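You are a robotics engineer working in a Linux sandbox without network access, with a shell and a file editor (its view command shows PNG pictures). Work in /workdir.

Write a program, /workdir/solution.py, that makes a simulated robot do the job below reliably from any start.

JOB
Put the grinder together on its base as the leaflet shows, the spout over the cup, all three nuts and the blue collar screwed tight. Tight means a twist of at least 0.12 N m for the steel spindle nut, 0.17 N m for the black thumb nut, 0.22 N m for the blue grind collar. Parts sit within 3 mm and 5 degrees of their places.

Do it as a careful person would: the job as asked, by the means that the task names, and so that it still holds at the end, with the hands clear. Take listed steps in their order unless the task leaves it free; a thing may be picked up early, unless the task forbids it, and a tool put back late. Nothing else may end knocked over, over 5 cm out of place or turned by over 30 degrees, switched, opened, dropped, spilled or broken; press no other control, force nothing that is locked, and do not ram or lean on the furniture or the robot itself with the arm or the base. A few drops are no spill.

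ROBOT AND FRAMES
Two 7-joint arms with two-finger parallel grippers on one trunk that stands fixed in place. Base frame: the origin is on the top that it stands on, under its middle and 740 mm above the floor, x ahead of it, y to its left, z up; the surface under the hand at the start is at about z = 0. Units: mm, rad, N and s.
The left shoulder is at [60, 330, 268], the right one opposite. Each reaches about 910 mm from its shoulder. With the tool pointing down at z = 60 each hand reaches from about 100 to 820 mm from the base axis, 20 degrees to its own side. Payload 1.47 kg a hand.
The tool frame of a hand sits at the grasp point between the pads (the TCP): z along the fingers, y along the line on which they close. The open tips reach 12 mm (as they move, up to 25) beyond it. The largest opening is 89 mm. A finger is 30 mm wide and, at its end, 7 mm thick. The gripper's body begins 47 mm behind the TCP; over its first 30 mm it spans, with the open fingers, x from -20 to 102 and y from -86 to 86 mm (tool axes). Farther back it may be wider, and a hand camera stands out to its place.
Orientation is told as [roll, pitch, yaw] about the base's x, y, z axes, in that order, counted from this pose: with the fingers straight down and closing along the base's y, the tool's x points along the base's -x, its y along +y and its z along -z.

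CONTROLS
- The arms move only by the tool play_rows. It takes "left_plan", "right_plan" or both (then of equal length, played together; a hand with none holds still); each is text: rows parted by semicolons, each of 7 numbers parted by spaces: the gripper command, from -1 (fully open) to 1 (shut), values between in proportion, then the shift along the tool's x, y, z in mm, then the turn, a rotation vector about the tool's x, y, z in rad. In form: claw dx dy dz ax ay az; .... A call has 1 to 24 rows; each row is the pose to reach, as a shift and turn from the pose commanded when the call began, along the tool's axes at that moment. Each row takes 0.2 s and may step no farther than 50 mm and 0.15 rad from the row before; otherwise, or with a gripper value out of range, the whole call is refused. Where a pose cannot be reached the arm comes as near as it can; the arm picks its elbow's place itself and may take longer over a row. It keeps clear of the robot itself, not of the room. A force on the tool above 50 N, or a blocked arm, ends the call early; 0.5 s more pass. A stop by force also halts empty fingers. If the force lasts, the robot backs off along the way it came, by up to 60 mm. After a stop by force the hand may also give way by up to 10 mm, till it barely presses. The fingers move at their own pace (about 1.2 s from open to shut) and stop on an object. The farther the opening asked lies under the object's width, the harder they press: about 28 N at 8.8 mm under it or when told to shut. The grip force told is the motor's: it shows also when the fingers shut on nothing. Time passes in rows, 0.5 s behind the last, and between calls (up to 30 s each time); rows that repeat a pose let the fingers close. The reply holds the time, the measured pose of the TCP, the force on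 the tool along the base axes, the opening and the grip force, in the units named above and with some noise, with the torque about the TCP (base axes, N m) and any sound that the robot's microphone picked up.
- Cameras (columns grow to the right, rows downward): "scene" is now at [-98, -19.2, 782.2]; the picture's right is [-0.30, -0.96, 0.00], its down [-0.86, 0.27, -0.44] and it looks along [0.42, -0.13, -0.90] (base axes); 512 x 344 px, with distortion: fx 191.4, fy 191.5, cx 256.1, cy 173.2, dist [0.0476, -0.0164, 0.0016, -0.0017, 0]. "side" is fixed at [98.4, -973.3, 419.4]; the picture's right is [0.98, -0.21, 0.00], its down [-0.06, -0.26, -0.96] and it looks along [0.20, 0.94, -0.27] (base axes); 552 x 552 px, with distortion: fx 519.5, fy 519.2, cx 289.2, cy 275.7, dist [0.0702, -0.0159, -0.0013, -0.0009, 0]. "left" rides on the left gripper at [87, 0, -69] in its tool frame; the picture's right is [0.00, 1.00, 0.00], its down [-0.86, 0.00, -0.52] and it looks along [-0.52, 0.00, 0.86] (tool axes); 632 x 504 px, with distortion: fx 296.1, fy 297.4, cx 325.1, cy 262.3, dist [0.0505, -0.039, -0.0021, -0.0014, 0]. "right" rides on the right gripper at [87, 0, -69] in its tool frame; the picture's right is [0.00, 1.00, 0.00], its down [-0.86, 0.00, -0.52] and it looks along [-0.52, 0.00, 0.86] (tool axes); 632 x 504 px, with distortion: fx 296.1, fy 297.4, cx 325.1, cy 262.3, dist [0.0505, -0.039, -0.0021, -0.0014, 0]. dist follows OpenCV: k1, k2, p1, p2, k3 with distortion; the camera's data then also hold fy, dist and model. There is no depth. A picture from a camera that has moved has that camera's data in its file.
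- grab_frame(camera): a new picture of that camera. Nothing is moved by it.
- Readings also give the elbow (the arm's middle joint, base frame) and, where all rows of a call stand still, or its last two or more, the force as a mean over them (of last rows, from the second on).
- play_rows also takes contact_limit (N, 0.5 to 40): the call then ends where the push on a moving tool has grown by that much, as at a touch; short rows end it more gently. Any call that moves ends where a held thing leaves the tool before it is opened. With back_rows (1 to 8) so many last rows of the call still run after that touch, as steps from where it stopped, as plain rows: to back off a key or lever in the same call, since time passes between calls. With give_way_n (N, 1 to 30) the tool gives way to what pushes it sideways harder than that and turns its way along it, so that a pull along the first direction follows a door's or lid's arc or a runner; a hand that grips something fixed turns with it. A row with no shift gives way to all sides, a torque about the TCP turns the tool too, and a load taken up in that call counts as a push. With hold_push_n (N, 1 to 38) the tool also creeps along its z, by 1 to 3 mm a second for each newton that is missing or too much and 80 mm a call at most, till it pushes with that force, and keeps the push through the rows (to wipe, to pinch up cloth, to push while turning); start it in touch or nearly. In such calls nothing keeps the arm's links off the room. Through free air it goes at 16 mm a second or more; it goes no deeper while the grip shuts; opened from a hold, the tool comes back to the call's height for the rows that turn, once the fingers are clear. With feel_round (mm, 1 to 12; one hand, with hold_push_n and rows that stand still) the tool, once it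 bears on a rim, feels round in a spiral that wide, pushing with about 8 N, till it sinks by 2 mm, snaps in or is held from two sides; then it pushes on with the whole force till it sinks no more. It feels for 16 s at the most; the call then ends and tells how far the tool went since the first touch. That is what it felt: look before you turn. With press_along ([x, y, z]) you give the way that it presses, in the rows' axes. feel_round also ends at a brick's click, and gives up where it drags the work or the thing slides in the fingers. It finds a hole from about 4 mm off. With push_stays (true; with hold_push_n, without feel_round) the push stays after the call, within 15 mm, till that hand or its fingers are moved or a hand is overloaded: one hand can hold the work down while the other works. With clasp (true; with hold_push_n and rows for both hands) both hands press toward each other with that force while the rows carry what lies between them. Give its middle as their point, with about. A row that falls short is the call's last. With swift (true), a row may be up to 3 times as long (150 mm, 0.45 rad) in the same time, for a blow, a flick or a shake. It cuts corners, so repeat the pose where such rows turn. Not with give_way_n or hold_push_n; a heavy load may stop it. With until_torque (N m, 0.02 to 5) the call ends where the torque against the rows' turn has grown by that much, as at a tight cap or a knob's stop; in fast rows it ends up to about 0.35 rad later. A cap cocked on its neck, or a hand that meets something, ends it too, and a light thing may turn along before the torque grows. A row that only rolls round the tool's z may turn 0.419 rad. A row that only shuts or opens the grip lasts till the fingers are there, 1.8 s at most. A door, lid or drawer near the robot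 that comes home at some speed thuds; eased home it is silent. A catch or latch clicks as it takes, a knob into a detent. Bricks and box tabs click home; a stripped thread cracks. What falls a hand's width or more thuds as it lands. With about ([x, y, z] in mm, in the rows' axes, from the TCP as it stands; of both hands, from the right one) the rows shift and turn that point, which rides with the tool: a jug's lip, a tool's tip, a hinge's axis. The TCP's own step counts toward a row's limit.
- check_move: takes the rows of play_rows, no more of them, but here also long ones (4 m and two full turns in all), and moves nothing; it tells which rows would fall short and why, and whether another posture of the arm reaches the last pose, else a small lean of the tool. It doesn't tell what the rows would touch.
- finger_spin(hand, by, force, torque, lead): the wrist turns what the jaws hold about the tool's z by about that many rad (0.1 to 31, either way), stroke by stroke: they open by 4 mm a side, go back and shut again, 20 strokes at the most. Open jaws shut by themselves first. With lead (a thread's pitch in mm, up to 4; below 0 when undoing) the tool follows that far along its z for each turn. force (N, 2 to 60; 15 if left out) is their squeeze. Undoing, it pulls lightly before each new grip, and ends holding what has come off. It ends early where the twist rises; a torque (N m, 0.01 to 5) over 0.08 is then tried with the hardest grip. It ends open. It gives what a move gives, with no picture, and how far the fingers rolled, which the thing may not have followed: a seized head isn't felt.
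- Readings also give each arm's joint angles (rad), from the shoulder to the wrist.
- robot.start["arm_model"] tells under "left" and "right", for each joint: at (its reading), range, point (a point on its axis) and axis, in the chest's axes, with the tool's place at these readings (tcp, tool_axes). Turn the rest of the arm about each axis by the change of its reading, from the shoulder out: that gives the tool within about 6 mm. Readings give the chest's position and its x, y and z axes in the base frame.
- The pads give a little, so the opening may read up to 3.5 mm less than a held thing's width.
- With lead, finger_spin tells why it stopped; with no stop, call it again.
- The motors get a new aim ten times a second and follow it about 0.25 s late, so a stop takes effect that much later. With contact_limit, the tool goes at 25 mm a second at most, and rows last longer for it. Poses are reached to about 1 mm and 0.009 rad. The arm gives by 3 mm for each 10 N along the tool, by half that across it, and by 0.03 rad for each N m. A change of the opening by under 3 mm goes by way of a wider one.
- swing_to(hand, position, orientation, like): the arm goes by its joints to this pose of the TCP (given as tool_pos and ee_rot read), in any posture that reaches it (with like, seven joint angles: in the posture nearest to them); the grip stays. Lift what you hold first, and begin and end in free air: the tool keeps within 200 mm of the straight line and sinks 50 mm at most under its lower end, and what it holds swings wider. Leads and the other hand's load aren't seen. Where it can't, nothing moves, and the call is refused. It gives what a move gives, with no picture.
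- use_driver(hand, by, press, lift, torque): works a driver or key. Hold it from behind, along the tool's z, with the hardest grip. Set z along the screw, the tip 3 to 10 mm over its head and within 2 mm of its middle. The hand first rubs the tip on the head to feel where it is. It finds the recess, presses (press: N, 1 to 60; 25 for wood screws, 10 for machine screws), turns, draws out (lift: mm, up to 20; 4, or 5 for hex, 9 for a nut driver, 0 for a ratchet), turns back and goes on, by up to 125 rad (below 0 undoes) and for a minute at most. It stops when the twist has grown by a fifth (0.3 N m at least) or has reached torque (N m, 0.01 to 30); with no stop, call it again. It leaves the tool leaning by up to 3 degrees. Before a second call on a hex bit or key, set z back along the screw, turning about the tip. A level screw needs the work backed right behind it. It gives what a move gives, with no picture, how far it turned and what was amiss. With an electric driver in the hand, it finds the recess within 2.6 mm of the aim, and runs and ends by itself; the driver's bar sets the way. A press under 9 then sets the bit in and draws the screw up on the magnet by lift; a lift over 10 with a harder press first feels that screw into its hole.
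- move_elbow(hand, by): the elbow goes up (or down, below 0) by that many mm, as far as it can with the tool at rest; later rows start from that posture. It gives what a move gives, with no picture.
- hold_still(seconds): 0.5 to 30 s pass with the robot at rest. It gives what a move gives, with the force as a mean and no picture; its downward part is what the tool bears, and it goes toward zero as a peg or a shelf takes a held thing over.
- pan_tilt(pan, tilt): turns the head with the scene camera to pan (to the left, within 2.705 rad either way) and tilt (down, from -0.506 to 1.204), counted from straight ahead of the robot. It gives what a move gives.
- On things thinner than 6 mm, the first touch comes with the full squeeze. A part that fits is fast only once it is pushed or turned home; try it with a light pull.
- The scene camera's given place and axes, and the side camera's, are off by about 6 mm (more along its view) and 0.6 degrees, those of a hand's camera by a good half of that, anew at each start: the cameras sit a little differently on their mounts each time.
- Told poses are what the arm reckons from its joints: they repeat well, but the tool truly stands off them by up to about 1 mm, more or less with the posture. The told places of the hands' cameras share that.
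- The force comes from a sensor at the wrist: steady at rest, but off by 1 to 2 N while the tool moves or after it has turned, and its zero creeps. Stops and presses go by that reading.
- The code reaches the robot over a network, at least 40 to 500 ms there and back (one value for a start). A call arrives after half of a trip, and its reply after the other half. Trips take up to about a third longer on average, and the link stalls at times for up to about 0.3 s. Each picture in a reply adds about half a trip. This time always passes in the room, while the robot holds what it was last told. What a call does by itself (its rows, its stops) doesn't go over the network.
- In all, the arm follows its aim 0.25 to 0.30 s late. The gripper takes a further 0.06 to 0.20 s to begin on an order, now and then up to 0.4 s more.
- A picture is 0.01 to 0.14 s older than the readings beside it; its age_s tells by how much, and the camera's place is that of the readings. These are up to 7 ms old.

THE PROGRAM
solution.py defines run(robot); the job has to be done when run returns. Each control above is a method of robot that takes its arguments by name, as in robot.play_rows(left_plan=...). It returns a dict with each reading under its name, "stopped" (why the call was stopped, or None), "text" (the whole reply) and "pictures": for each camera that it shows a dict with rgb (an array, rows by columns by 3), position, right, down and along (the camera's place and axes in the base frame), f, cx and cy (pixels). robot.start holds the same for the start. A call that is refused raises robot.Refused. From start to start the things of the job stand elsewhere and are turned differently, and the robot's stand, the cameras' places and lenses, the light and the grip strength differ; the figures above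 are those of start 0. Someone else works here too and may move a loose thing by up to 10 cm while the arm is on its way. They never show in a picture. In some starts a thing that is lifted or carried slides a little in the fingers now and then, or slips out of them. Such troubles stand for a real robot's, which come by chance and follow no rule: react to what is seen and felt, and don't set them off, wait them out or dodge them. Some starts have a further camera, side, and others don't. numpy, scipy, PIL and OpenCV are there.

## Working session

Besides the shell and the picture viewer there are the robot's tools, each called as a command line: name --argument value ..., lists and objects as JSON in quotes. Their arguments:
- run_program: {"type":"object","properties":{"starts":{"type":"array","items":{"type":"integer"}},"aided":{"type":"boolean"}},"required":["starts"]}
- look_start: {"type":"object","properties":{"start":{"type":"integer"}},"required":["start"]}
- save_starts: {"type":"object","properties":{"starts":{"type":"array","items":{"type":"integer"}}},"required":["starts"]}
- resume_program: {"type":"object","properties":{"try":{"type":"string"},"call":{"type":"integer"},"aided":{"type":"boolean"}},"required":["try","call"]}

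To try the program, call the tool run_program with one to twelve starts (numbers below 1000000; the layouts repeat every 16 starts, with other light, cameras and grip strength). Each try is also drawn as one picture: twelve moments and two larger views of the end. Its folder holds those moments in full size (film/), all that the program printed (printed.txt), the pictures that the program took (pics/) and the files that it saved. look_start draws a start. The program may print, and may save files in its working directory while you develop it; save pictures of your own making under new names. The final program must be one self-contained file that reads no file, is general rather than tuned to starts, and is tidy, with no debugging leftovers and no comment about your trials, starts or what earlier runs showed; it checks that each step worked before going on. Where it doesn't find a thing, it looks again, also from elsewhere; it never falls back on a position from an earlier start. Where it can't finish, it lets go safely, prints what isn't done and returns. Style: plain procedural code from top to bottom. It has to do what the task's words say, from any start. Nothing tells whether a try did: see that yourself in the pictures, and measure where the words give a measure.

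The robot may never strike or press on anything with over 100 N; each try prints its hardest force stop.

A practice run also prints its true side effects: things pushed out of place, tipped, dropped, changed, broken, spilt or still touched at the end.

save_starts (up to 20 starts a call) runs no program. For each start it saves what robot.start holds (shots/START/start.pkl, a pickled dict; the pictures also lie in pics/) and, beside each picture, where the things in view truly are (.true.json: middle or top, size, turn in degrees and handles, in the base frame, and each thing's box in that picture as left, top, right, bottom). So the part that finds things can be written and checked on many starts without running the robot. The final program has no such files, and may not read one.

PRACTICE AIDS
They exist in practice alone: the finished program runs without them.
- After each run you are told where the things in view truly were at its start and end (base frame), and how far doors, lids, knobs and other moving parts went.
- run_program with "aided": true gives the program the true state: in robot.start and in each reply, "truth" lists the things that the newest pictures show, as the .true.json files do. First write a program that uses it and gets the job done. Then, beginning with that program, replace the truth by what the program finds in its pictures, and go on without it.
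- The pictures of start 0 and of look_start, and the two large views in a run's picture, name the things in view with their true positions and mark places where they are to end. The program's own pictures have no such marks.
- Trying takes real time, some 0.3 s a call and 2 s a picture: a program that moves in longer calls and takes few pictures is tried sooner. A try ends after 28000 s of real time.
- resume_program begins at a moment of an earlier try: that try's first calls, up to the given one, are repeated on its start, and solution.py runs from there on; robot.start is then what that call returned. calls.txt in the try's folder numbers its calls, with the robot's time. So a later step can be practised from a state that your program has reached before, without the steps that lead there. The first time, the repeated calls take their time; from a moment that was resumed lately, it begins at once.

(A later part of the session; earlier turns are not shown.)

```bash
cd /workdir && wc -l src/* && cat src/1_head.py && cat src/4_room.py
```

```text
  124 src/1_head.py
  303 src/2_vision.py
  168 src/3_find.py
  368 src/4_room.py
  730 src/5_job.py
   17 src/9_dev.py
 1710 total
"""Put the grinder together on its base, in the leaflet's order.

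The head camera finds the base and the hand cameras find the parts. Each part
is measured from above, gripped, measured again in the fingers, lowered onto
its seat under a force guard and then checked by its height and by a picture.
Lengths are in mm, angles in rad, forces in N, twists in N m.
"""
import cv2
import numpy as np
from scipy.ndimage import maximum_filter, uniform_filter1d
from scipy.spatial.transform import Rotation

cv2.setNumThreads(1)

# Half of each part's cross-section as (radius, height) corners.
OUTLINE = {
    'cup': [(0, 0), (26, 0), (26, 58), (23.4, 58), (23.4, 3), (0, 3)],
    'bush': [(4.6, 0), (10, 0), (10, 8), (4.6, 8)],
    'sweeper': [(4.6, 0), (23, 0), (23, 3), (10, 3), (10, 10), (4.6, 10)],
    'cone': [(4.6, 0), (15.5, 0), (9.5, 18), (4.6, 18)],
    'worm': [(4.6, 0), (10, 0), (10, 12), (4.6, 12)],
    'spindle nut': [(3.2, 0), (7.2, 0), (7.2, 3), (10.2, 3), (10.2, 13), (3.2, 13)],
    'housing': [(24.8, 0), (29, 0), (29, 56), (25.2, 56)],
    'thumb nut': [(3.2, 0), (8.7, 0), (8.7, 3), (11.8, 3), (11.8, 15), (3.2, 15)],
    'ring': [(17, 0), (24, 0), (24, 30), (28.5, 30), (28.5, 38), (17.5, 38), (13.7, 18)],
    'collar': [(30, 0), (33.6, 0), (33.6, 18), (27, 18), (27, 32), (21.5, 32), (21.5, 14), (30, 14)],
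    'seal': [(17.8, 0), (21, 0), (21, 8), (24.5, 8), (24.5, 16), (17.8, 16)],
    'hopper': [(14.5, 0), (17, 0), (17, 12), (22, 12), (29, 30), (29, 68),
               (26.8, 68), (26.8, 34), (22, 34), (14.5, 14)],
    'guard': [(0, 0), (7, 0), (7, 24), (0, 24), (0, 0), (20.5, 0), (25, 0), (25, 4), (20.5, 4), (20.5, 0)],
    'lid': [(0, 0), (26, 0), (26, 7), (29, 7), (29, 11), (9, 11), (9, 25), (0, 25)],
    'spindle': [(0, 84.7), (3.9, 84.7), (3.9, 129.7), (3.1, 129.7), (3.1, 141.7), (0, 141.7)],
    'stud': [(0, 78.7), (3.1, 78.7), (3.1, 97), (0, 97)],
}
# The rings (radius, height) that show best from above; the colour is read just inside the first.
RINGS = {
    'cup': [(26, 58), (23.4, 58)],
    'bush': [(10, 8), (4.6, 8)],
    'sweeper': [(10, 10), (4.6, 10), (23, 3)],
    'cone': [(9.5, 18), (4.6, 18), (15, 1)],
    'worm': [(10, 12), (4.6, 12)],
    'spindle nut': [(10.2, 13), (3.2, 13)],
    'housing': [(29, 56), (25.2, 56)],
    'thumb nut': [(11.8, 15), (3.2, 15)],
    'ring': [(28.5, 38), (17.5, 38), (13.7, 18)],
    'collar': [(27, 32), (21.5, 32), (33.6, 18)],
    'seal': [(24.5, 16), (17.8, 16)],
    'hopper': [(28, 68), (28, 32), (22, 34), (22, 12), (16, 13)],
    'guard': [(25, 4), (20.5, 4), (7, 24)],
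    'lid': [(29, 11)],
}
# Colour against the table as logarithms: brightness, redness, blueness, and the spread of the brightness.
TINT = {
    'cup': (-0.5, 0.44, -0.37, 0.3),
    'bush': (-0.3, 0.22, -1.0, 0.45),
    'sweeper': (0.18, 0.01, 0.0, 0.15),
    'cone': (0.05, -0.02, 0.05, 0.35),
    'worm': (-0.3, -0.57, -0.36, 0.3),
    'spindle nut': (0.0, -0.02, 0.04, 0.3),
    'housing': (0.08, -0.03, 0.05, 0.25),
    'thumb nut': (-0.96, -0.01, 0.04, 0.25),
    'ring': (-0.65, -0.04, 0.07, 0.2),
    'collar': (-0.5, -0.39, 0.46, 0.3),
    'seal': (-1.0, 0.94, -0.03, 0.3),
    'hopper': (-0.07, 0.02, -0.02, 0.15),
    'guard': (-0.12, 0.21, -1.0, 0.3),
    'lid': (-1.12, 0.0, 0.03, 0.25),
}
EITHER_WAY_UP = ('bush', 'worm')
# Parts that fall back when let go half turned over, and the lean at which they lie on their side.
TURNED_OVER_BY_HALVES = {'collar': 1.99, 'cone': 1.89}
BOX_HALF = np.array([49.5, 84.6])
BOX_TOP = 78.7
BOX_ROUND = 7.7
STUD_OFFSET = 66.0
CUP_OFFSET = 83.0

# Where the fingers take each part: its width there, and the fingertips' height over its foot.
GRIP = {
    'cup': (52, 38), 'bush': (20, 2), 'sweeper': (46, 0.8), 'cone': (31, 1.5), 'worm': (21, 2.5),
    'spindle nut': (21, 4), 'housing': (59, 34), 'thumb nut': (24, 8), 'ring': (57, 31),
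    'collar': (54, 21), 'seal': (49, 9.5), 'hopper': (58, 48), 'guard': (14, 17), 'lid': (18, 13),
}
# The leaflet's steps: the part, its seat on the base (toward the back, to the left), the height of its foot
# where it enters and where it rests, and the part that it enters where that is not the base.
STEPS = [
    ('cup', (-CUP_OFFSET, 0), 14, 9, None),
    ('bush', (0, 0), 143, 84, None),
    ('sweeper', (0, 0), 143, 92, None),
    ('cone', (0, 0), 143, 102, None),
    ('worm', (0, 0), 143, 120, None),
    ('spindle nut', (0, 0), 143, 138.6, None),
    ('housing', (0, 0), 146, 78, None),
    ('thumb nut', (0, STUD_OFFSET), 98, 92.3, None),
    ('thumb nut', (0, -STUD_OFFSET), 98, 92.3, None),
    ('ring', (0, 0), 146, 104, 'housing'),
    ('collar', (0, 0), 146, 134.5, 'ring'),
    ('seal', (0, 0), 160, 152, 'collar'),
    ('hopper', (0, 0), 168, 156, 'seal'),
    ('guard', (0, 0), 224, 190, 'hopper'),
    ('lid', (0, 0), 224, 217, 'hopper'),
]
# Pitch, the height of the foot once screwed home, and the twist asked for.
THREAD = {'spindle nut': (1, 132.3, 0.12), 'thumb nut': (1, 85.3, 0.17), 'collar': (2, 128, 0.22)}

SHOULDER = {'left': np.array([60.0, 330.0]), 'right': np.array([60.0, -330.0])}
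INWARD = {'left': -1, 'right': 1}
OPEN = 88.8
HIGH = 330.0
NEAREST = 160.0
NEAREST_GRIP = 89.5
NEAREST_WRIST = 212.0
FARTHEST_IN = 1.3
HAND_LENGTH = 280.0
CAMERA_OUT = 87.0
TCP_IN_CAMERA = np.array([0, 38.8, 104.0])
LOOK_BACK = 57.0
TILTS = (-0.6, -0.45, -0.3, -0.15, 0, 0.3, 0.5, 0.7, 0.9, 1.1, 1.3)
SLIDES = np.arange(-8, 88) / 4
# Survey views: the bearing from the shoulder (inward counts up), the reach and the tool's tilt.
SURVEY = [(1.25, 280, 0), (0.45, 470, 0.3), (0.2, 280, 0), (-0.8, 280, 0)]
MORE_VIEWS = [(1.45, 230, 0), (0.85, 430, 0.3), (0.7, 250, 0), (-0.25, 470, 0.3), (-0.3, 250, 0), (-1.4, 250, 0)]

job = {}


# ---------------------------------------------------------------- room
# Obstacles are upright cylinders: rows of x, y, radius and top. A stance of a
# hand is x, y, z of the TCP, the bearing of its camera, and its tilt that way.

def part_cylinders(kind, pose):
    radius = np.hypot(radius_of(kind), np.sin(pose[4]) * height_of(kind) / 2)
    cylinders = [(*middle(kind, pose)[:2], radius, hull(kind, pose)[:, 2].max())]
    if kind == 'housing':
        limbs = [(0, y, 12) for y in (-68, -44, 44, 68)] + [(-61, 0, 22), (-42, 0, 22)]
        cylinders += [(x, y, 16, z) for x, y, z in to_world(pose, limbs)]
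    return np.array(cylinders)


def grinder_cylinders():
    box = [(x, y, 12, BOX_TOP) for x in np.linspace(-39, 39, 5) for y in np.linspace(-74, 74, 9)]
    box += [(-CUP_OFFSET, 0, 42, 14), (0, 0, 24, 84.7), (0, 0, 5, 143)]
    box += [(0, side * STUD_OFFSET, 5, 98) for side in (-1, 1)]
    fitted = [part_cylinders(kind, upright(seat, z)) for kind, seat, z in job['fitted']]
    cylinders = np.concatenate([box, *fitted])
    return np.c_[to_world(job['base'], with_z(cylinders[:, :2], 0))[:, :2], cylinders[:, 2:]]


def robot_cylinders():
    """The trunk and, for each arm, the flange, the column and the plugs behind it."""
    feet = [(x - back, y, radius, top) for x, y in SHOULDER.values()
            for back, radius, top in ((0, 63, 15), (0, 46, 300), (70, 32, 60))]
    return np.array([*feet, (0, 0, 30, 500)])


def clearance(points, cylinders):
    points = points.reshape(-1, 1, 3)
    beside = np.linalg.norm(points[..., :2] - cylinders[:, :2], axis=-1) - cylinders[:, 2]
    return np.maximum(beside, points[..., 2] - cylinders[:, 3]).min()


def behind_base(points):
    return to_local(job['base'], points)[..., 0]


def leaflet_height(points):
    """The leaflet leans back behind the base: its height under these points, below zero in front of it."""
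    return np.minimum(1.5 * (behind_base(points) - 190), 270)


def near_wall(points):
    return behind_base(points).max() > 395


def tool_axes(stance):
    cos, sin = unit(stance[3])
    return np.array([[cos, sin, 0], [sin, -cos, 0], [0, 0, -1]]) @ turn([0, stance[4], 0])


def tip_length(gap):
    """How far the fingertips reach beyond the TCP at this opening."""
    return np.sqrt(55 ** 2 - (gap / 2 - 9) ** 2) - 30


def hand_points(stance, gap):
    """Points on the fingers, the gripper's body, the camera and the wrist."""
    tip = tip_length(gap)
    fingers = [(x, side * (gap / 2 + out), z) for x in (-15, 0, 15) for side in (-1, 1)
               for out, z in ((0, tip), (7, tip), (14, tip - 20), (27, tip - 46), (42, -47))]
    camera = [(x, y, -47) for x in (40, 60, 80, 102) for y in (-22, 0, 22)]
    wrist = [with_z(48 * AROUND[::4], z) for z in (-120, -165, -210, -255)]
    body = with_z(AROUND[::4] * (38, 55), -77)
    plug = [(-54, y, -80) for y in (-20, 0, 20)]
    return np.concatenate([fingers, camera, body, plug, *wrist]) @ tool_axes(stance).T + stance[:3]


def load_points(stance):
    return (job['load']['foot'] + job['load']['shape']) @ tool_axes(stance).T + stance[:3]


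def carrying(hand):
    return job['load'] is not None and job['load']['hand'] == hand


def headroom(hand, stance):
    """The lowest TCP height at which the hand and its load pass well over everything there."""
    points = hand_points(stance, job['opening'][hand])
    if carrying(hand):
        points = np.concatenate([points, load_points(stance)])
    cylinders = grinder_cylinders()
    near = np.linalg.norm(points[:, None, :2] - cylinders[:, :2], axis=-1) < cylinders[:, 2] + 20
    under = np.maximum((near * cylinders[:, 3]).max(-1), leaflet_height(points)).clip(height_of('hopper'))
    return stance[2] + (under + 14 - points[:, 2]).max()


def loose_parts():
    """Give each loose part the best sighting that overlaps no better one. A fallen part may lean on another."""
    wanted, parts, taken = list(job['loose']), [], np.array([(0, 0, 0, 0)])
    for _, kind, pose in sorted(job['sightings'], key=lambda sighting: -sighting[0]):
        if kind in wanted:
            own = part_cylinders(kind, pose)
            gaps = np.linalg.norm(own[:, None, :2] - taken[:, :2], axis=-1) - taken[:, 2]
            if (gaps - own[:, None, 2] * (kind not in job['fallen'])).min() > -5:
                wanted.remove(kind)
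                parts.append((kind, pose))
                taken = np.concatenate([taken, own])
    return parts


def obstacles(but_at=(np.inf, np.inf)):
    """Everything on the table except the part at this place."""
    parts = [part_cylinders(kind, pose) for kind, pose in loose_parts() if apart(kind, pose, but_at) > 15]
    return np.concatenate([grinder_cylinders(), robot_cylinders(), *parts])


# ---------------------------------------------------------------- moving

def command(control, **arguments):
    reply = getattr(job['robot'], control)(**arguments)
    open('replies.txt', 'a').write(f"\n>>> {control} {str(arguments)[:1800]}\n{reply['text']}\n")  # dev
    if 'clock' in reply:
        job['readings'] = reply
    if reply.get('stopped'): note('  stop', control, reply['stopped'][:150])  # dev
    if 'sound' in reply['text'] or 'microphone' in reply['text']: note('  SOUND', [l for l in reply['text'].split('\n') if 'sound' in l or 'micro' in l])  # dev
    return reply


def reading(hand, name):
    return np.array(job['readings'][f'{hand}_{name}'], float)


def tool_now(hand):
    axes = Rotation.from_euler('xyz', reading(hand, 'ee_rot')).as_matrix() * (-1, 1, -1)
    return reading(hand, 'tool_pos'), axes


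def stance_now(hand):
    position, axes = tool_now(hand)
    return np.array([*position, heading(axes[:, 1]) + np.pi / 2, np.arcsin(axes[2, 0])])


def plan_text(hand, moves):
    claw = np.clip(1 - 2 * job['opening'][hand] / OPEN, -1, 1)
    return {f'{hand}_plan': '; '.join(' '.join(f'{value:.4f}' for value in (claw, *move)) for move in moves)}


def moves_to(hand, stances):
    position, axes = tool_now(hand)
    return [(*(stance[:3] - position) @ axes, *Rotation.from_matrix(axes.T @ tool_axes(stance)).as_rotvec())
            for stance in stances]


def play(hand, moves, **guards):
    return command('play_rows', **plan_text(hand, moves), **guards)['stopped']


def stay(hand, **guards):
    return play(hand, np.zeros((2, 6)), **guards)


def set_fingers(hand, gap):
    job['opening'][hand] = gap
    stay(hand)


def come_to(hand, stance, within):
    miss = stance_now(hand) - stance
    return np.linalg.norm(miss[:3]) < within and abs(wrap(miss[3])) < within / 60


def follow(hand, stances, step=42, **guards):
    """Go through the stances in straight lines, as far as the arm can. Returns why it was stopped, if it was."""
    while True:
        corners = np.array([stance_now(hand), *stances])
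        corners[:, 3] = np.unwrap(corners[:, 3])
        path = []
        for start, end in zip(corners, corners[1:]):
            rows = max(np.linalg.norm((end - start)[:3]) / step, np.linalg.norm((end - start)[3:]) / 0.13)
            path += list(np.linspace(start, end, int(rows) + 2)[1:])
        piece, stances = path[:23], path[23:]
        stopped = play(hand, moves_to(hand, piece + piece[-1:]), **guards)
        if stopped or not stances or not come_to(hand, piece[-1], 30):
            return stopped


def lower(hand, stance, limit=4):
    """Go gently down to the stance, or till something is touched."""
    follow(hand, [stance], step=6, contact_limit=limit)


def at_height(stance, z):
    return np.array([stance[0], stance[1], z, stance[3], stance[4]])


def drawn_back(stance, by):
    return np.r_[stance[:3] - by * tool_axes(stance)[:, 2], stance[3:]]


def bearing(hand, xy):
    return heading(xy[:2] - SHOULDER[hand])


def reach_to(hand, xy):
    return np.linalg.norm(xy[:2] - SHOULDER[hand])


def nearer_hand(xy):
    return min(SHOULDER, key=lambda hand: reach_to(hand, xy))


def wrist_reach(hand, stance):
    return reach_to(hand, stance[:3] - HAND_LENGTH * tool_axes(stance)[:, 2])


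def arc(hand, start, goal):
    """Stances from start to goal round the shoulder, the way that the wrist can roll and as far out as it needs."""
    ends = np.array([[bearing(hand, end), reach_to(hand, end), end[2], wrap(end[3] - bearing(hand, end)), end[4]]
                     for end in (start, goal)])
    roll = -INWARD[hand] * reading(hand, 'joint angles')[6]
    ends[0, 3] = roll + wrap(ends[0, 3] - roll)
    sweep, stretch, _, twist, lean = ends[1] - ends[0]
    count = int(max(np.hypot(sweep * ends[:, 1].max(), stretch) / 36, np.hypot(sweep + twist, lean) / 0.125)) + 2
    way = np.linspace(*ends, count)
    for step in way[1:-1]:
        ahead, aside = HAND_LENGTH * np.sin(step[4]) * unit(step[3])
        step[1] = max(step[1], ahead + np.sqrt(max(NEAREST_WRIST ** 2 - aside ** 2, 0)))
    return np.array([(*SHOULDER[hand] + reach * unit(angle), z, angle + roll, tilt)
                     for angle, reach, z, roll, tilt in way])


def round_the_cup(path):
    """The same way, bent so that it does not cross the cup."""
    u, v, _ = to_local(job['base'], path[:, :3]).T
    if job['fitted'] and u[0] < -CUP_OFFSET / 2 < u[-1]:
        side = np.sign(v[np.argmin(abs(u + CUP_OFFSET))])
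        berth = np.sqrt(np.maximum(75 ** 2 - (u + CUP_OFFSET) ** 2, 0))
        v[1:-1] = np.where(berth > 0, side * np.maximum(side * v, berth), v)[1:-1]
        path[:, :2] = to_world(job['base'], np.c_[u, v, u])[:, :2]
    return path


def out_to(hand, stance, reach):
    """The stance, moved away from the shoulder if it is nearer than this."""
    return np.r_[SHOULDER[hand] + max(reach_to(hand, stance), reach) * unit(bearing(hand, stance)), stance[2:]]


def route(hand, goal):
    """Stances from here to the goal that pass over everything. A load is carried no higher than it needs.

    There is no room for the hand right under the shoulder, so it goes in and out of there on a slant.
    """
    now = stance_now(hand)
    path = arc(hand, out_to(hand, now, NEAREST), out_to(hand, goal, NEAREST))
    if carrying(hand):
        path = round_the_cup(path)
        path[1:-1, 2] = 0
    needed = np.maximum(maximum_filter([headroom(hand, stance) for stance in path], 3), path[:, 2])
    path[:, 2] = np.minimum(np.maximum.accumulate(needed), np.maximum.accumulate(needed[::-1])[::-1])
    if reach_to(hand, now) < NEAREST:
        path = np.r_[[drawn_back(now, 25)], path]
    elif path[0, 2] < now[2] + 3:
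        path = path[1:]
    return [*path, goal] if np.linalg.norm((path[-1] - goal)[:3]) > 1 else [*path[:-1], goal]


def in_reach(hand, stances):
    stances = stances[:-3][::len(stances) // 20 + 1] + stances[-3:]
    try:
        text = command('check_move', **plan_text(hand, moves_to(hand, stances)))['text']
    except job['robot'].Refused:
        return False
    if 'fall short' in text: note('  check', stances[-1], text[:200])  # dev
    return 'fall short' not in text


def ranked(options):
    """The stances of (merit, stance) options, the best first."""
    return [stance for _, stance in sorted(options, key=lambda option: -option[0])]


def first_in_reach(hand, stances):
    """The first of the stances that the arm can come to, or None. Those like one that fails are passed over."""
    for _ in range(25):
        if stances and in_reach(hand, route(hand, drawn_back(stances[0], 25)) + [drawn_back(stances[0], 5)]):
            return stances[0]
        stances = [stance for stance in stances if (abs(stance - stances[0]) > (60, 60, 60, 0.5, 0.1)).any()]
    return None


def travel(hand, goal):
    """Returns whether the hand came to the goal. An arm that falls short is straightened and sent once more."""
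    for again in (False, True):
        if again:
            straighten(hand)
        if follow(hand, route(hand, goal)):
            return False
        if come_to(hand, goal, 6):
            return True
        note('  travel miss', hand, goal, stance_now(hand) - goal, reading(hand, 'joint angles'))  # dev
    return False


def descend(hand, stance):
    """Come down to a stance from over everything, ready to stop at a touch."""
    above = out_to(hand, stance, NEAREST)
    travel(hand, at_height(above, max(headroom(hand, above), stance[2])))
    follow(hand, [stance], step=12, contact_limit=8)


def swing(hand, stance):
    """Go by the joints to a stance in free air, ending with the elbow up. Returns whether that was possible."""
    reach = reach_to(hand, stance)
    like = [INWARD[hand] * bearing(hand, stance), np.interp(reach, (150, 370, 700), (-0.8, -0.25, 1.0)), 0,
            np.interp(reach, (150, 370, 700), (2.9, 2.4, 0.9)), 0, 1,
            -INWARD[hand] * wrap(stance[3] - bearing(hand, stance))]
    orientation = Rotation.from_matrix(tool_axes(stance) * (-1, 1, -1)).as_euler('xyz')
    try:
        return not command('swing_to', hand=hand, position=stance[:3].tolist(), orientation=orientation.tolist(),
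                           like=[float(angle) for angle in like])['stopped']
    except job['robot'].Refused:
        note('  swing refused', hand, stance)  # dev
        return False


def straighten(hand):
    """Bring the elbow back to the top, high over the table, at an easy reach and away from the trunk."""
    stance = stance_now(hand)
    inward = min(INWARD[hand] * bearing(hand, stance), FARTHEST_IN)
    stance[:2] = high_stance(hand, inward, np.clip(reach_to(hand, stance), 235, 620))[:2]
    stance[4] *= carrying(hand)
    stance[2] = max(stance[2], headroom(hand, stance) + 50)
    before = reading(hand, 'joint angles')  # dev
    follow(hand, route(hand, stance))
    swing(hand, stance)
    note('  straighten', before, reading(hand, 'joint angles'))  # dev


def tidy_elbow(hand):
    """Straighten an arm whose elbow has wandered. Returns whether it had."""
    wandered = abs(reading(hand, 'joint angles')[[2, 4]]).max() > 0.4
    if wandered:
        straighten(hand)
    return wandered


def high_stance(hand, inward, reach, tilt=0.0):
    angle = INWARD[hand] * inward
    return np.array([*SHOULDER[hand] + reach * unit(angle), HIGH, angle, tilt])


def clear_of_wall(hand, inward, reach):
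    """Whether the hand can swing out to this bearing without coming near the wall."""
    return not any(near_wall(hand_points(high_stance(hand, angle, reach), OPEN)) for angle in np.linspace(1, inward, 9))


def parking(hand):
    inward = next((angle for angle in np.arange(-0.7, 1, 0.2) if clear_of_wall(hand, angle, 260)), 1)
    return high_stance(hand, inward, 260)


def park(hand):
    goal = parking(hand)
    if np.linalg.norm((stance_now(hand) - goal)[:3]) > 20:
        job['opening'][hand] = OPEN
        if not (travel(hand, goal) or travel(hand, goal)):
            raise RuntimeError(f'the {hand} arm cannot be moved out of the way')
        tidy_elbow(hand)


def take_turn(hand):
    park('left' if hand == 'right' else 'right')
    tidy_elbow(hand)
```

```bash
cd /workdir && cat src/3_find.py
```

```text
# ---------------------------------------------------------------- finding

def sight_base(pic, centre, reach):
    """The likeliest place of the navy box, with the black tray in front of it, and how well it shows."""
    cells = grid(centre, reach, 3.0)
    framed = in_frame(pic, project(pic, with_z(cells, BOX_TOP)))
    near = np.linalg.norm(cells - centre, axis=-1) < 300
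    table = np.percentile(plan_view(pic, cells, 0)[framed & near], 65, axis=0)
    navy = framed
    for z in (15, BOX_TOP):
        colour = plan_view(pic, cells, z) / table
        blueness = (colour[..., 2] - colour[..., 0]) / (colour.sum(-1) + 0.3)
        navy = np.minimum(navy, np.clip(blueness / 0.07, 0, 1) * (colour[..., 1] < 0.75))
    window = grid((0, 0), 120, 3.0)
    best = (-1,)
    for yaw in np.arange(0, np.pi, 0.04):
        outside = (abs(window @ unit(yaw + np.array([0, np.pi / 2])).T) - BOX_HALF).max(-1)
        inside, border = outside < 0, (outside > 0) & (outside < 18)
        score = cv2.filter2D(np.float32(navy), -1, np.float32(inside / inside.sum() - border / border.sum()))
        score *= cells[..., 0] > 130
        best = max(best, (score.max(), yaw, *cells.reshape(-1, 2)[score.argmax()]))
    score, yaw, *xy = best
    tray = with_z(grid((-CUP_OFFSET - 8, 0), 20, 5.0), 10)
    return score, min((upright(xy, 0, yaw - half) for half in (0, np.pi)),
                      key=lambda pose: np.median(sample(pic, project(pic, to_world(pose, tray)))))


def ring_evidence(pic, cells, kinds):
    """For each kind, how well the picture's edges form its rings about each cell of a grid."""
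    cell = cells[0, 1, 0] - cells[0, 0, 0]
    framed = in_frame(pic, project(pic, with_z(cells, 0)), True)
    field = cv2.split(edge_field(plan_view(pic, cells, 0), pic['grain']) * framed[..., None])
    nadir = (pic['eye'][:2] - cells[0, 0]) / cell
    evidence = {}
    for kind in kinds:
        evidence[kind] = 0
        for radius, z in RINGS[kind]:
            swell = pic['eye'][2] / (pic['eye'][2] - z)
            x, y = np.moveaxis(grid((0, 0), radius * swell + 2 * cell, cell), -1, 0)
            band = np.exp(-((np.hypot(x, y) - radius * swell) / (0.7 * cell)) ** 2)
            twice = 2 * np.arctan2(y, x)
            kernels = np.float32([np.cos(twice), np.sin(twice)] * band / band.sum())
            score = sum(cv2.filter2D(part, -1, kernel, borderType=cv2.BORDER_CONSTANT)
                        for part, kernel in zip(field, kernels))
            score = cv2.warpAffine(score, np.c_[swell * np.eye(2), (1 - swell) * nadir], score.shape[::-1],
                                   flags=cv2.INTER_LINEAR | cv2.WARP_INVERSE_MAP)
            evidence[kind] += score / len(RINGS[kind])
    return evidence


def colour_match(kind, colours, table, spread):
    """How like the part's each colour is. From afar a part is paler, being blended with the table."""
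    brightness, *hue, own_spread = TINT[kind]
    red, green, blue = np.moveaxis(np.log((colours.clip(0) + 8) / (table + 8)), -1, 0)
    seen = np.stack([red - green, blue - green], -1)
    hues = hue * np.clip(seen @ hue / np.dot(hue, hue), 0.65, 1.2)[..., None]
    off_hue = np.linalg.norm(seen - hues, axis=-1) / (0.06 + 0.18 * np.linalg.norm(hues, axis=-1))
    return np.exp(-0.25 * (((green - brightness) / (own_spread + spread)) ** 2 + off_hue ** 2))


def table_colour(pic, xy, beyond):
    rings = np.concatenate([(beyond + gap) * AROUND for gap in (15, 30, 45)])
    colours = sample(pic, project(pic, with_z(xy + rings, 0)))
    return np.median(colours[np.argsort(colours.min(-1))[len(colours) // 2:-len(colours) // 6]], 0)


def top_match(pic, kind, xy):
    """The match in colour of a part that stands upright on the table."""
    radius, z = RINGS[kind][0]
    top = sample(pic, project(pic, with_z(xy + (radius - 2) * AROUND, z)))
    return colour_match(kind, np.median(top, 0), table_colour(pic, xy, radius_of(kind)), 0)


def skin_match(pic, kind, pose):
    """The match in colour of a part in any pose, some of whose sides are in the shade."""
    colours = sample(pic, project(pic, to_world(pose, skin(kind, to_local(pose, pic['eye'])))))
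    table = table_colour(pic, middle(kind, pose)[:2], radius_of(kind) + pose[2])
    return np.percentile(colour_match(kind, colours, table, 0.2), 70)


def housing_yaw(pic, xy):
    """The turn that puts the dark spout and the two wing holes where the picture shows them."""
    def brightness(points, z):
        return np.log(sample(pic, project(pic, with_z(xy + points, z)))[..., 1].clip(0) + 8)

    yaws = np.arange(0, 2 * np.pi, 0.03)
    spout = np.array([-along * unit(yaws) + across * unit(yaws + np.pi / 2)
                      for along in (45, 55, 65) for across in (-6, 0, 6)])
    score = -brightness(spout, 22).mean(0)
    for side in (-1, 1):
        holes = side * STUD_OFFSET * unit(yaws + np.pi / 2)
        score += 0.5 * (brightness(holes + 8 * AROUND[::6, None], 6).min(0) - brightness(holes[None], 6)[0]).clip(0)
    return wrap(yaws[score.argmax()])


def sight_parts(pic, kinds, centre, reach):
    """Everything about the centre that may be a part of these kinds, as (merit, kind, pose)."""
    cells = grid(centre, reach, max(1.0, pic['eye'][2] / 280))
    sightings = []
    for kind, evidence in ring_evidence(pic, cells, kinds).items():
        peaks = (evidence == maximum_filter(evidence, 15)) & (evidence > 0.2)
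        for strength, xy in sorted(zip(evidence[peaks], cells[peaks]), key=lambda peak: -peak[0])[:15]:
            match = top_match(pic, kind, xy)
            if strength * match < 0.15:
                continue
            winged = kind == 'housing'
            pose, quality = fit_part([pic], kind, upright(xy, 0, housing_yaw(pic, xy) if winged else 0),
                                     [2, 2, 0, 0, 0, 0.05 * winged])
            sightings.append((np.sqrt(strength * quality) * match, kind, pose))
    return sightings


def likely_spots(pic, kind, centre, reach, floor):
    """The places about the centre where the part's colour and bent edges crowd together, the likeliest first."""
    def blurred(cue):
        return cv2.GaussianBlur(np.float32(cue), (0, 0), 0.6 * radius_of(kind))

    cells, z = grid(centre, reach, 1.5), floor + height_of(kind) / 2
    framed = in_frame(pic, project(pic, with_z(cells, z)), True)
    view, table = plan_view(pic, cells, z), np.percentile(pic['image'], 65, axis=(0, 1))
    field = edge_field(view, 0.1 * table.mean()) * framed[..., None]
    score = blurred(np.linalg.norm(field, axis=-1)) - 0.7 * np.linalg.norm(blurred(field), axis=-1)
    score *= blurred(colour_match(kind, cv2.GaussianBlur(view, (0, 0), 1), table, 0.2) * framed)
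    peaks = (score == maximum_filter(score, 9)) & (score > 0.01)
    return with_z(cells[peaks][np.argsort(-score[peaks])], floor)


def outline_scores(pic, field, kind, pose, shifts):
    """How well the edges of a picture run along a part's, for each shift of its pose."""
    curves, seen = part_edges(kind, to_local(pose, pic['eye']))
    points = to_world(pose, curves)
    along = np.gradient(project(pic, points), axis=1)[seen][::3]
    waves = -unit(2 * heading(along.T)) * np.linalg.norm(along, axis=1, keepdims=True)
    found = sample(dict(image=field), project(pic, points[seen][::3] + shifts[:, None]))
    return found.reshape(len(shifts), -1) @ waves.ravel() / np.linalg.norm(waves, axis=1).sum()


def sight_fallen(pics, kind, place, steps):
    """The best match near a place for a part that may lie any way up, tried in so many steps: (merit, kind, pose)."""
    fields = [cv2.GaussianBlur(edge_field(pic['image'], pic['grain']), (0, 0),
                               0.6 * pic['lens'][0, 0] / np.linalg.norm(pic['eye'] - place)) for pic in pics]
    shifts = with_z(grid((0, 0), 0.6 * radius_of(kind) + 5, 1.5), 0).reshape(-1, 3)
    sightings = []
    for lean in np.linspace(0, np.pi, steps + 1)[:steps // 2 + 1 if kind in EITHER_WAY_UP else None]:
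        aslant = np.sin(lean) > 0.1
        turns = aslant or kind == 'housing'
        trials = []
        for yaw in np.linspace(0, 2 * np.pi, 5 * steps if turns else 1, endpoint=False):
            pose = resting(kind, place, lean, yaw)
            scores = np.mean([outline_scores(*view, kind, pose, shifts) for view in zip(pics, fields)], 0)
            trials.append((pose + np.r_[shifts[scores.argmax()], 0, 0, 0], scores.max()))
        pose, strength = best(trials)
        slack = [2, 2, 3 * (len(pics) > 1), 0, 0.15 * aslant, 0.1 * turns]
        pose, quality = fit_part(pics, kind, pose, slack, (6, 4, 3, 2, 1.5))
        pose[4] *= toppled(pose)
        merit = np.cbrt(strength * quality ** 2) * skin_match(pics[0], kind, pose)
        sightings.append((merit * (1 - 0.1 * aslant), kind, pose))
        if 'DBG' in job: job['DBG'].append((round(lean * 57.3), strength, quality, skin_match(pics[0], kind, pose), pose))  # dev
    return max(sightings, key=lambda sighting: sighting[0])


def dark_end_as_mouth(pics, pose):
    """The pose of a cup on its side, whose outline is alike both ways round: its mouth is the end that shows darker."""
    ends = to_world(pose, [(0, 0, 0), (0, 0, height_of('cup'))])
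    foot, mouth = np.min([sample(pic, project(pic, ends)).sum(-1) for pic in pics], 0)
    return pose if mouth < foot else np.r_[ends[1], 0, np.pi - pose[4], pose[5] + np.pi]
```

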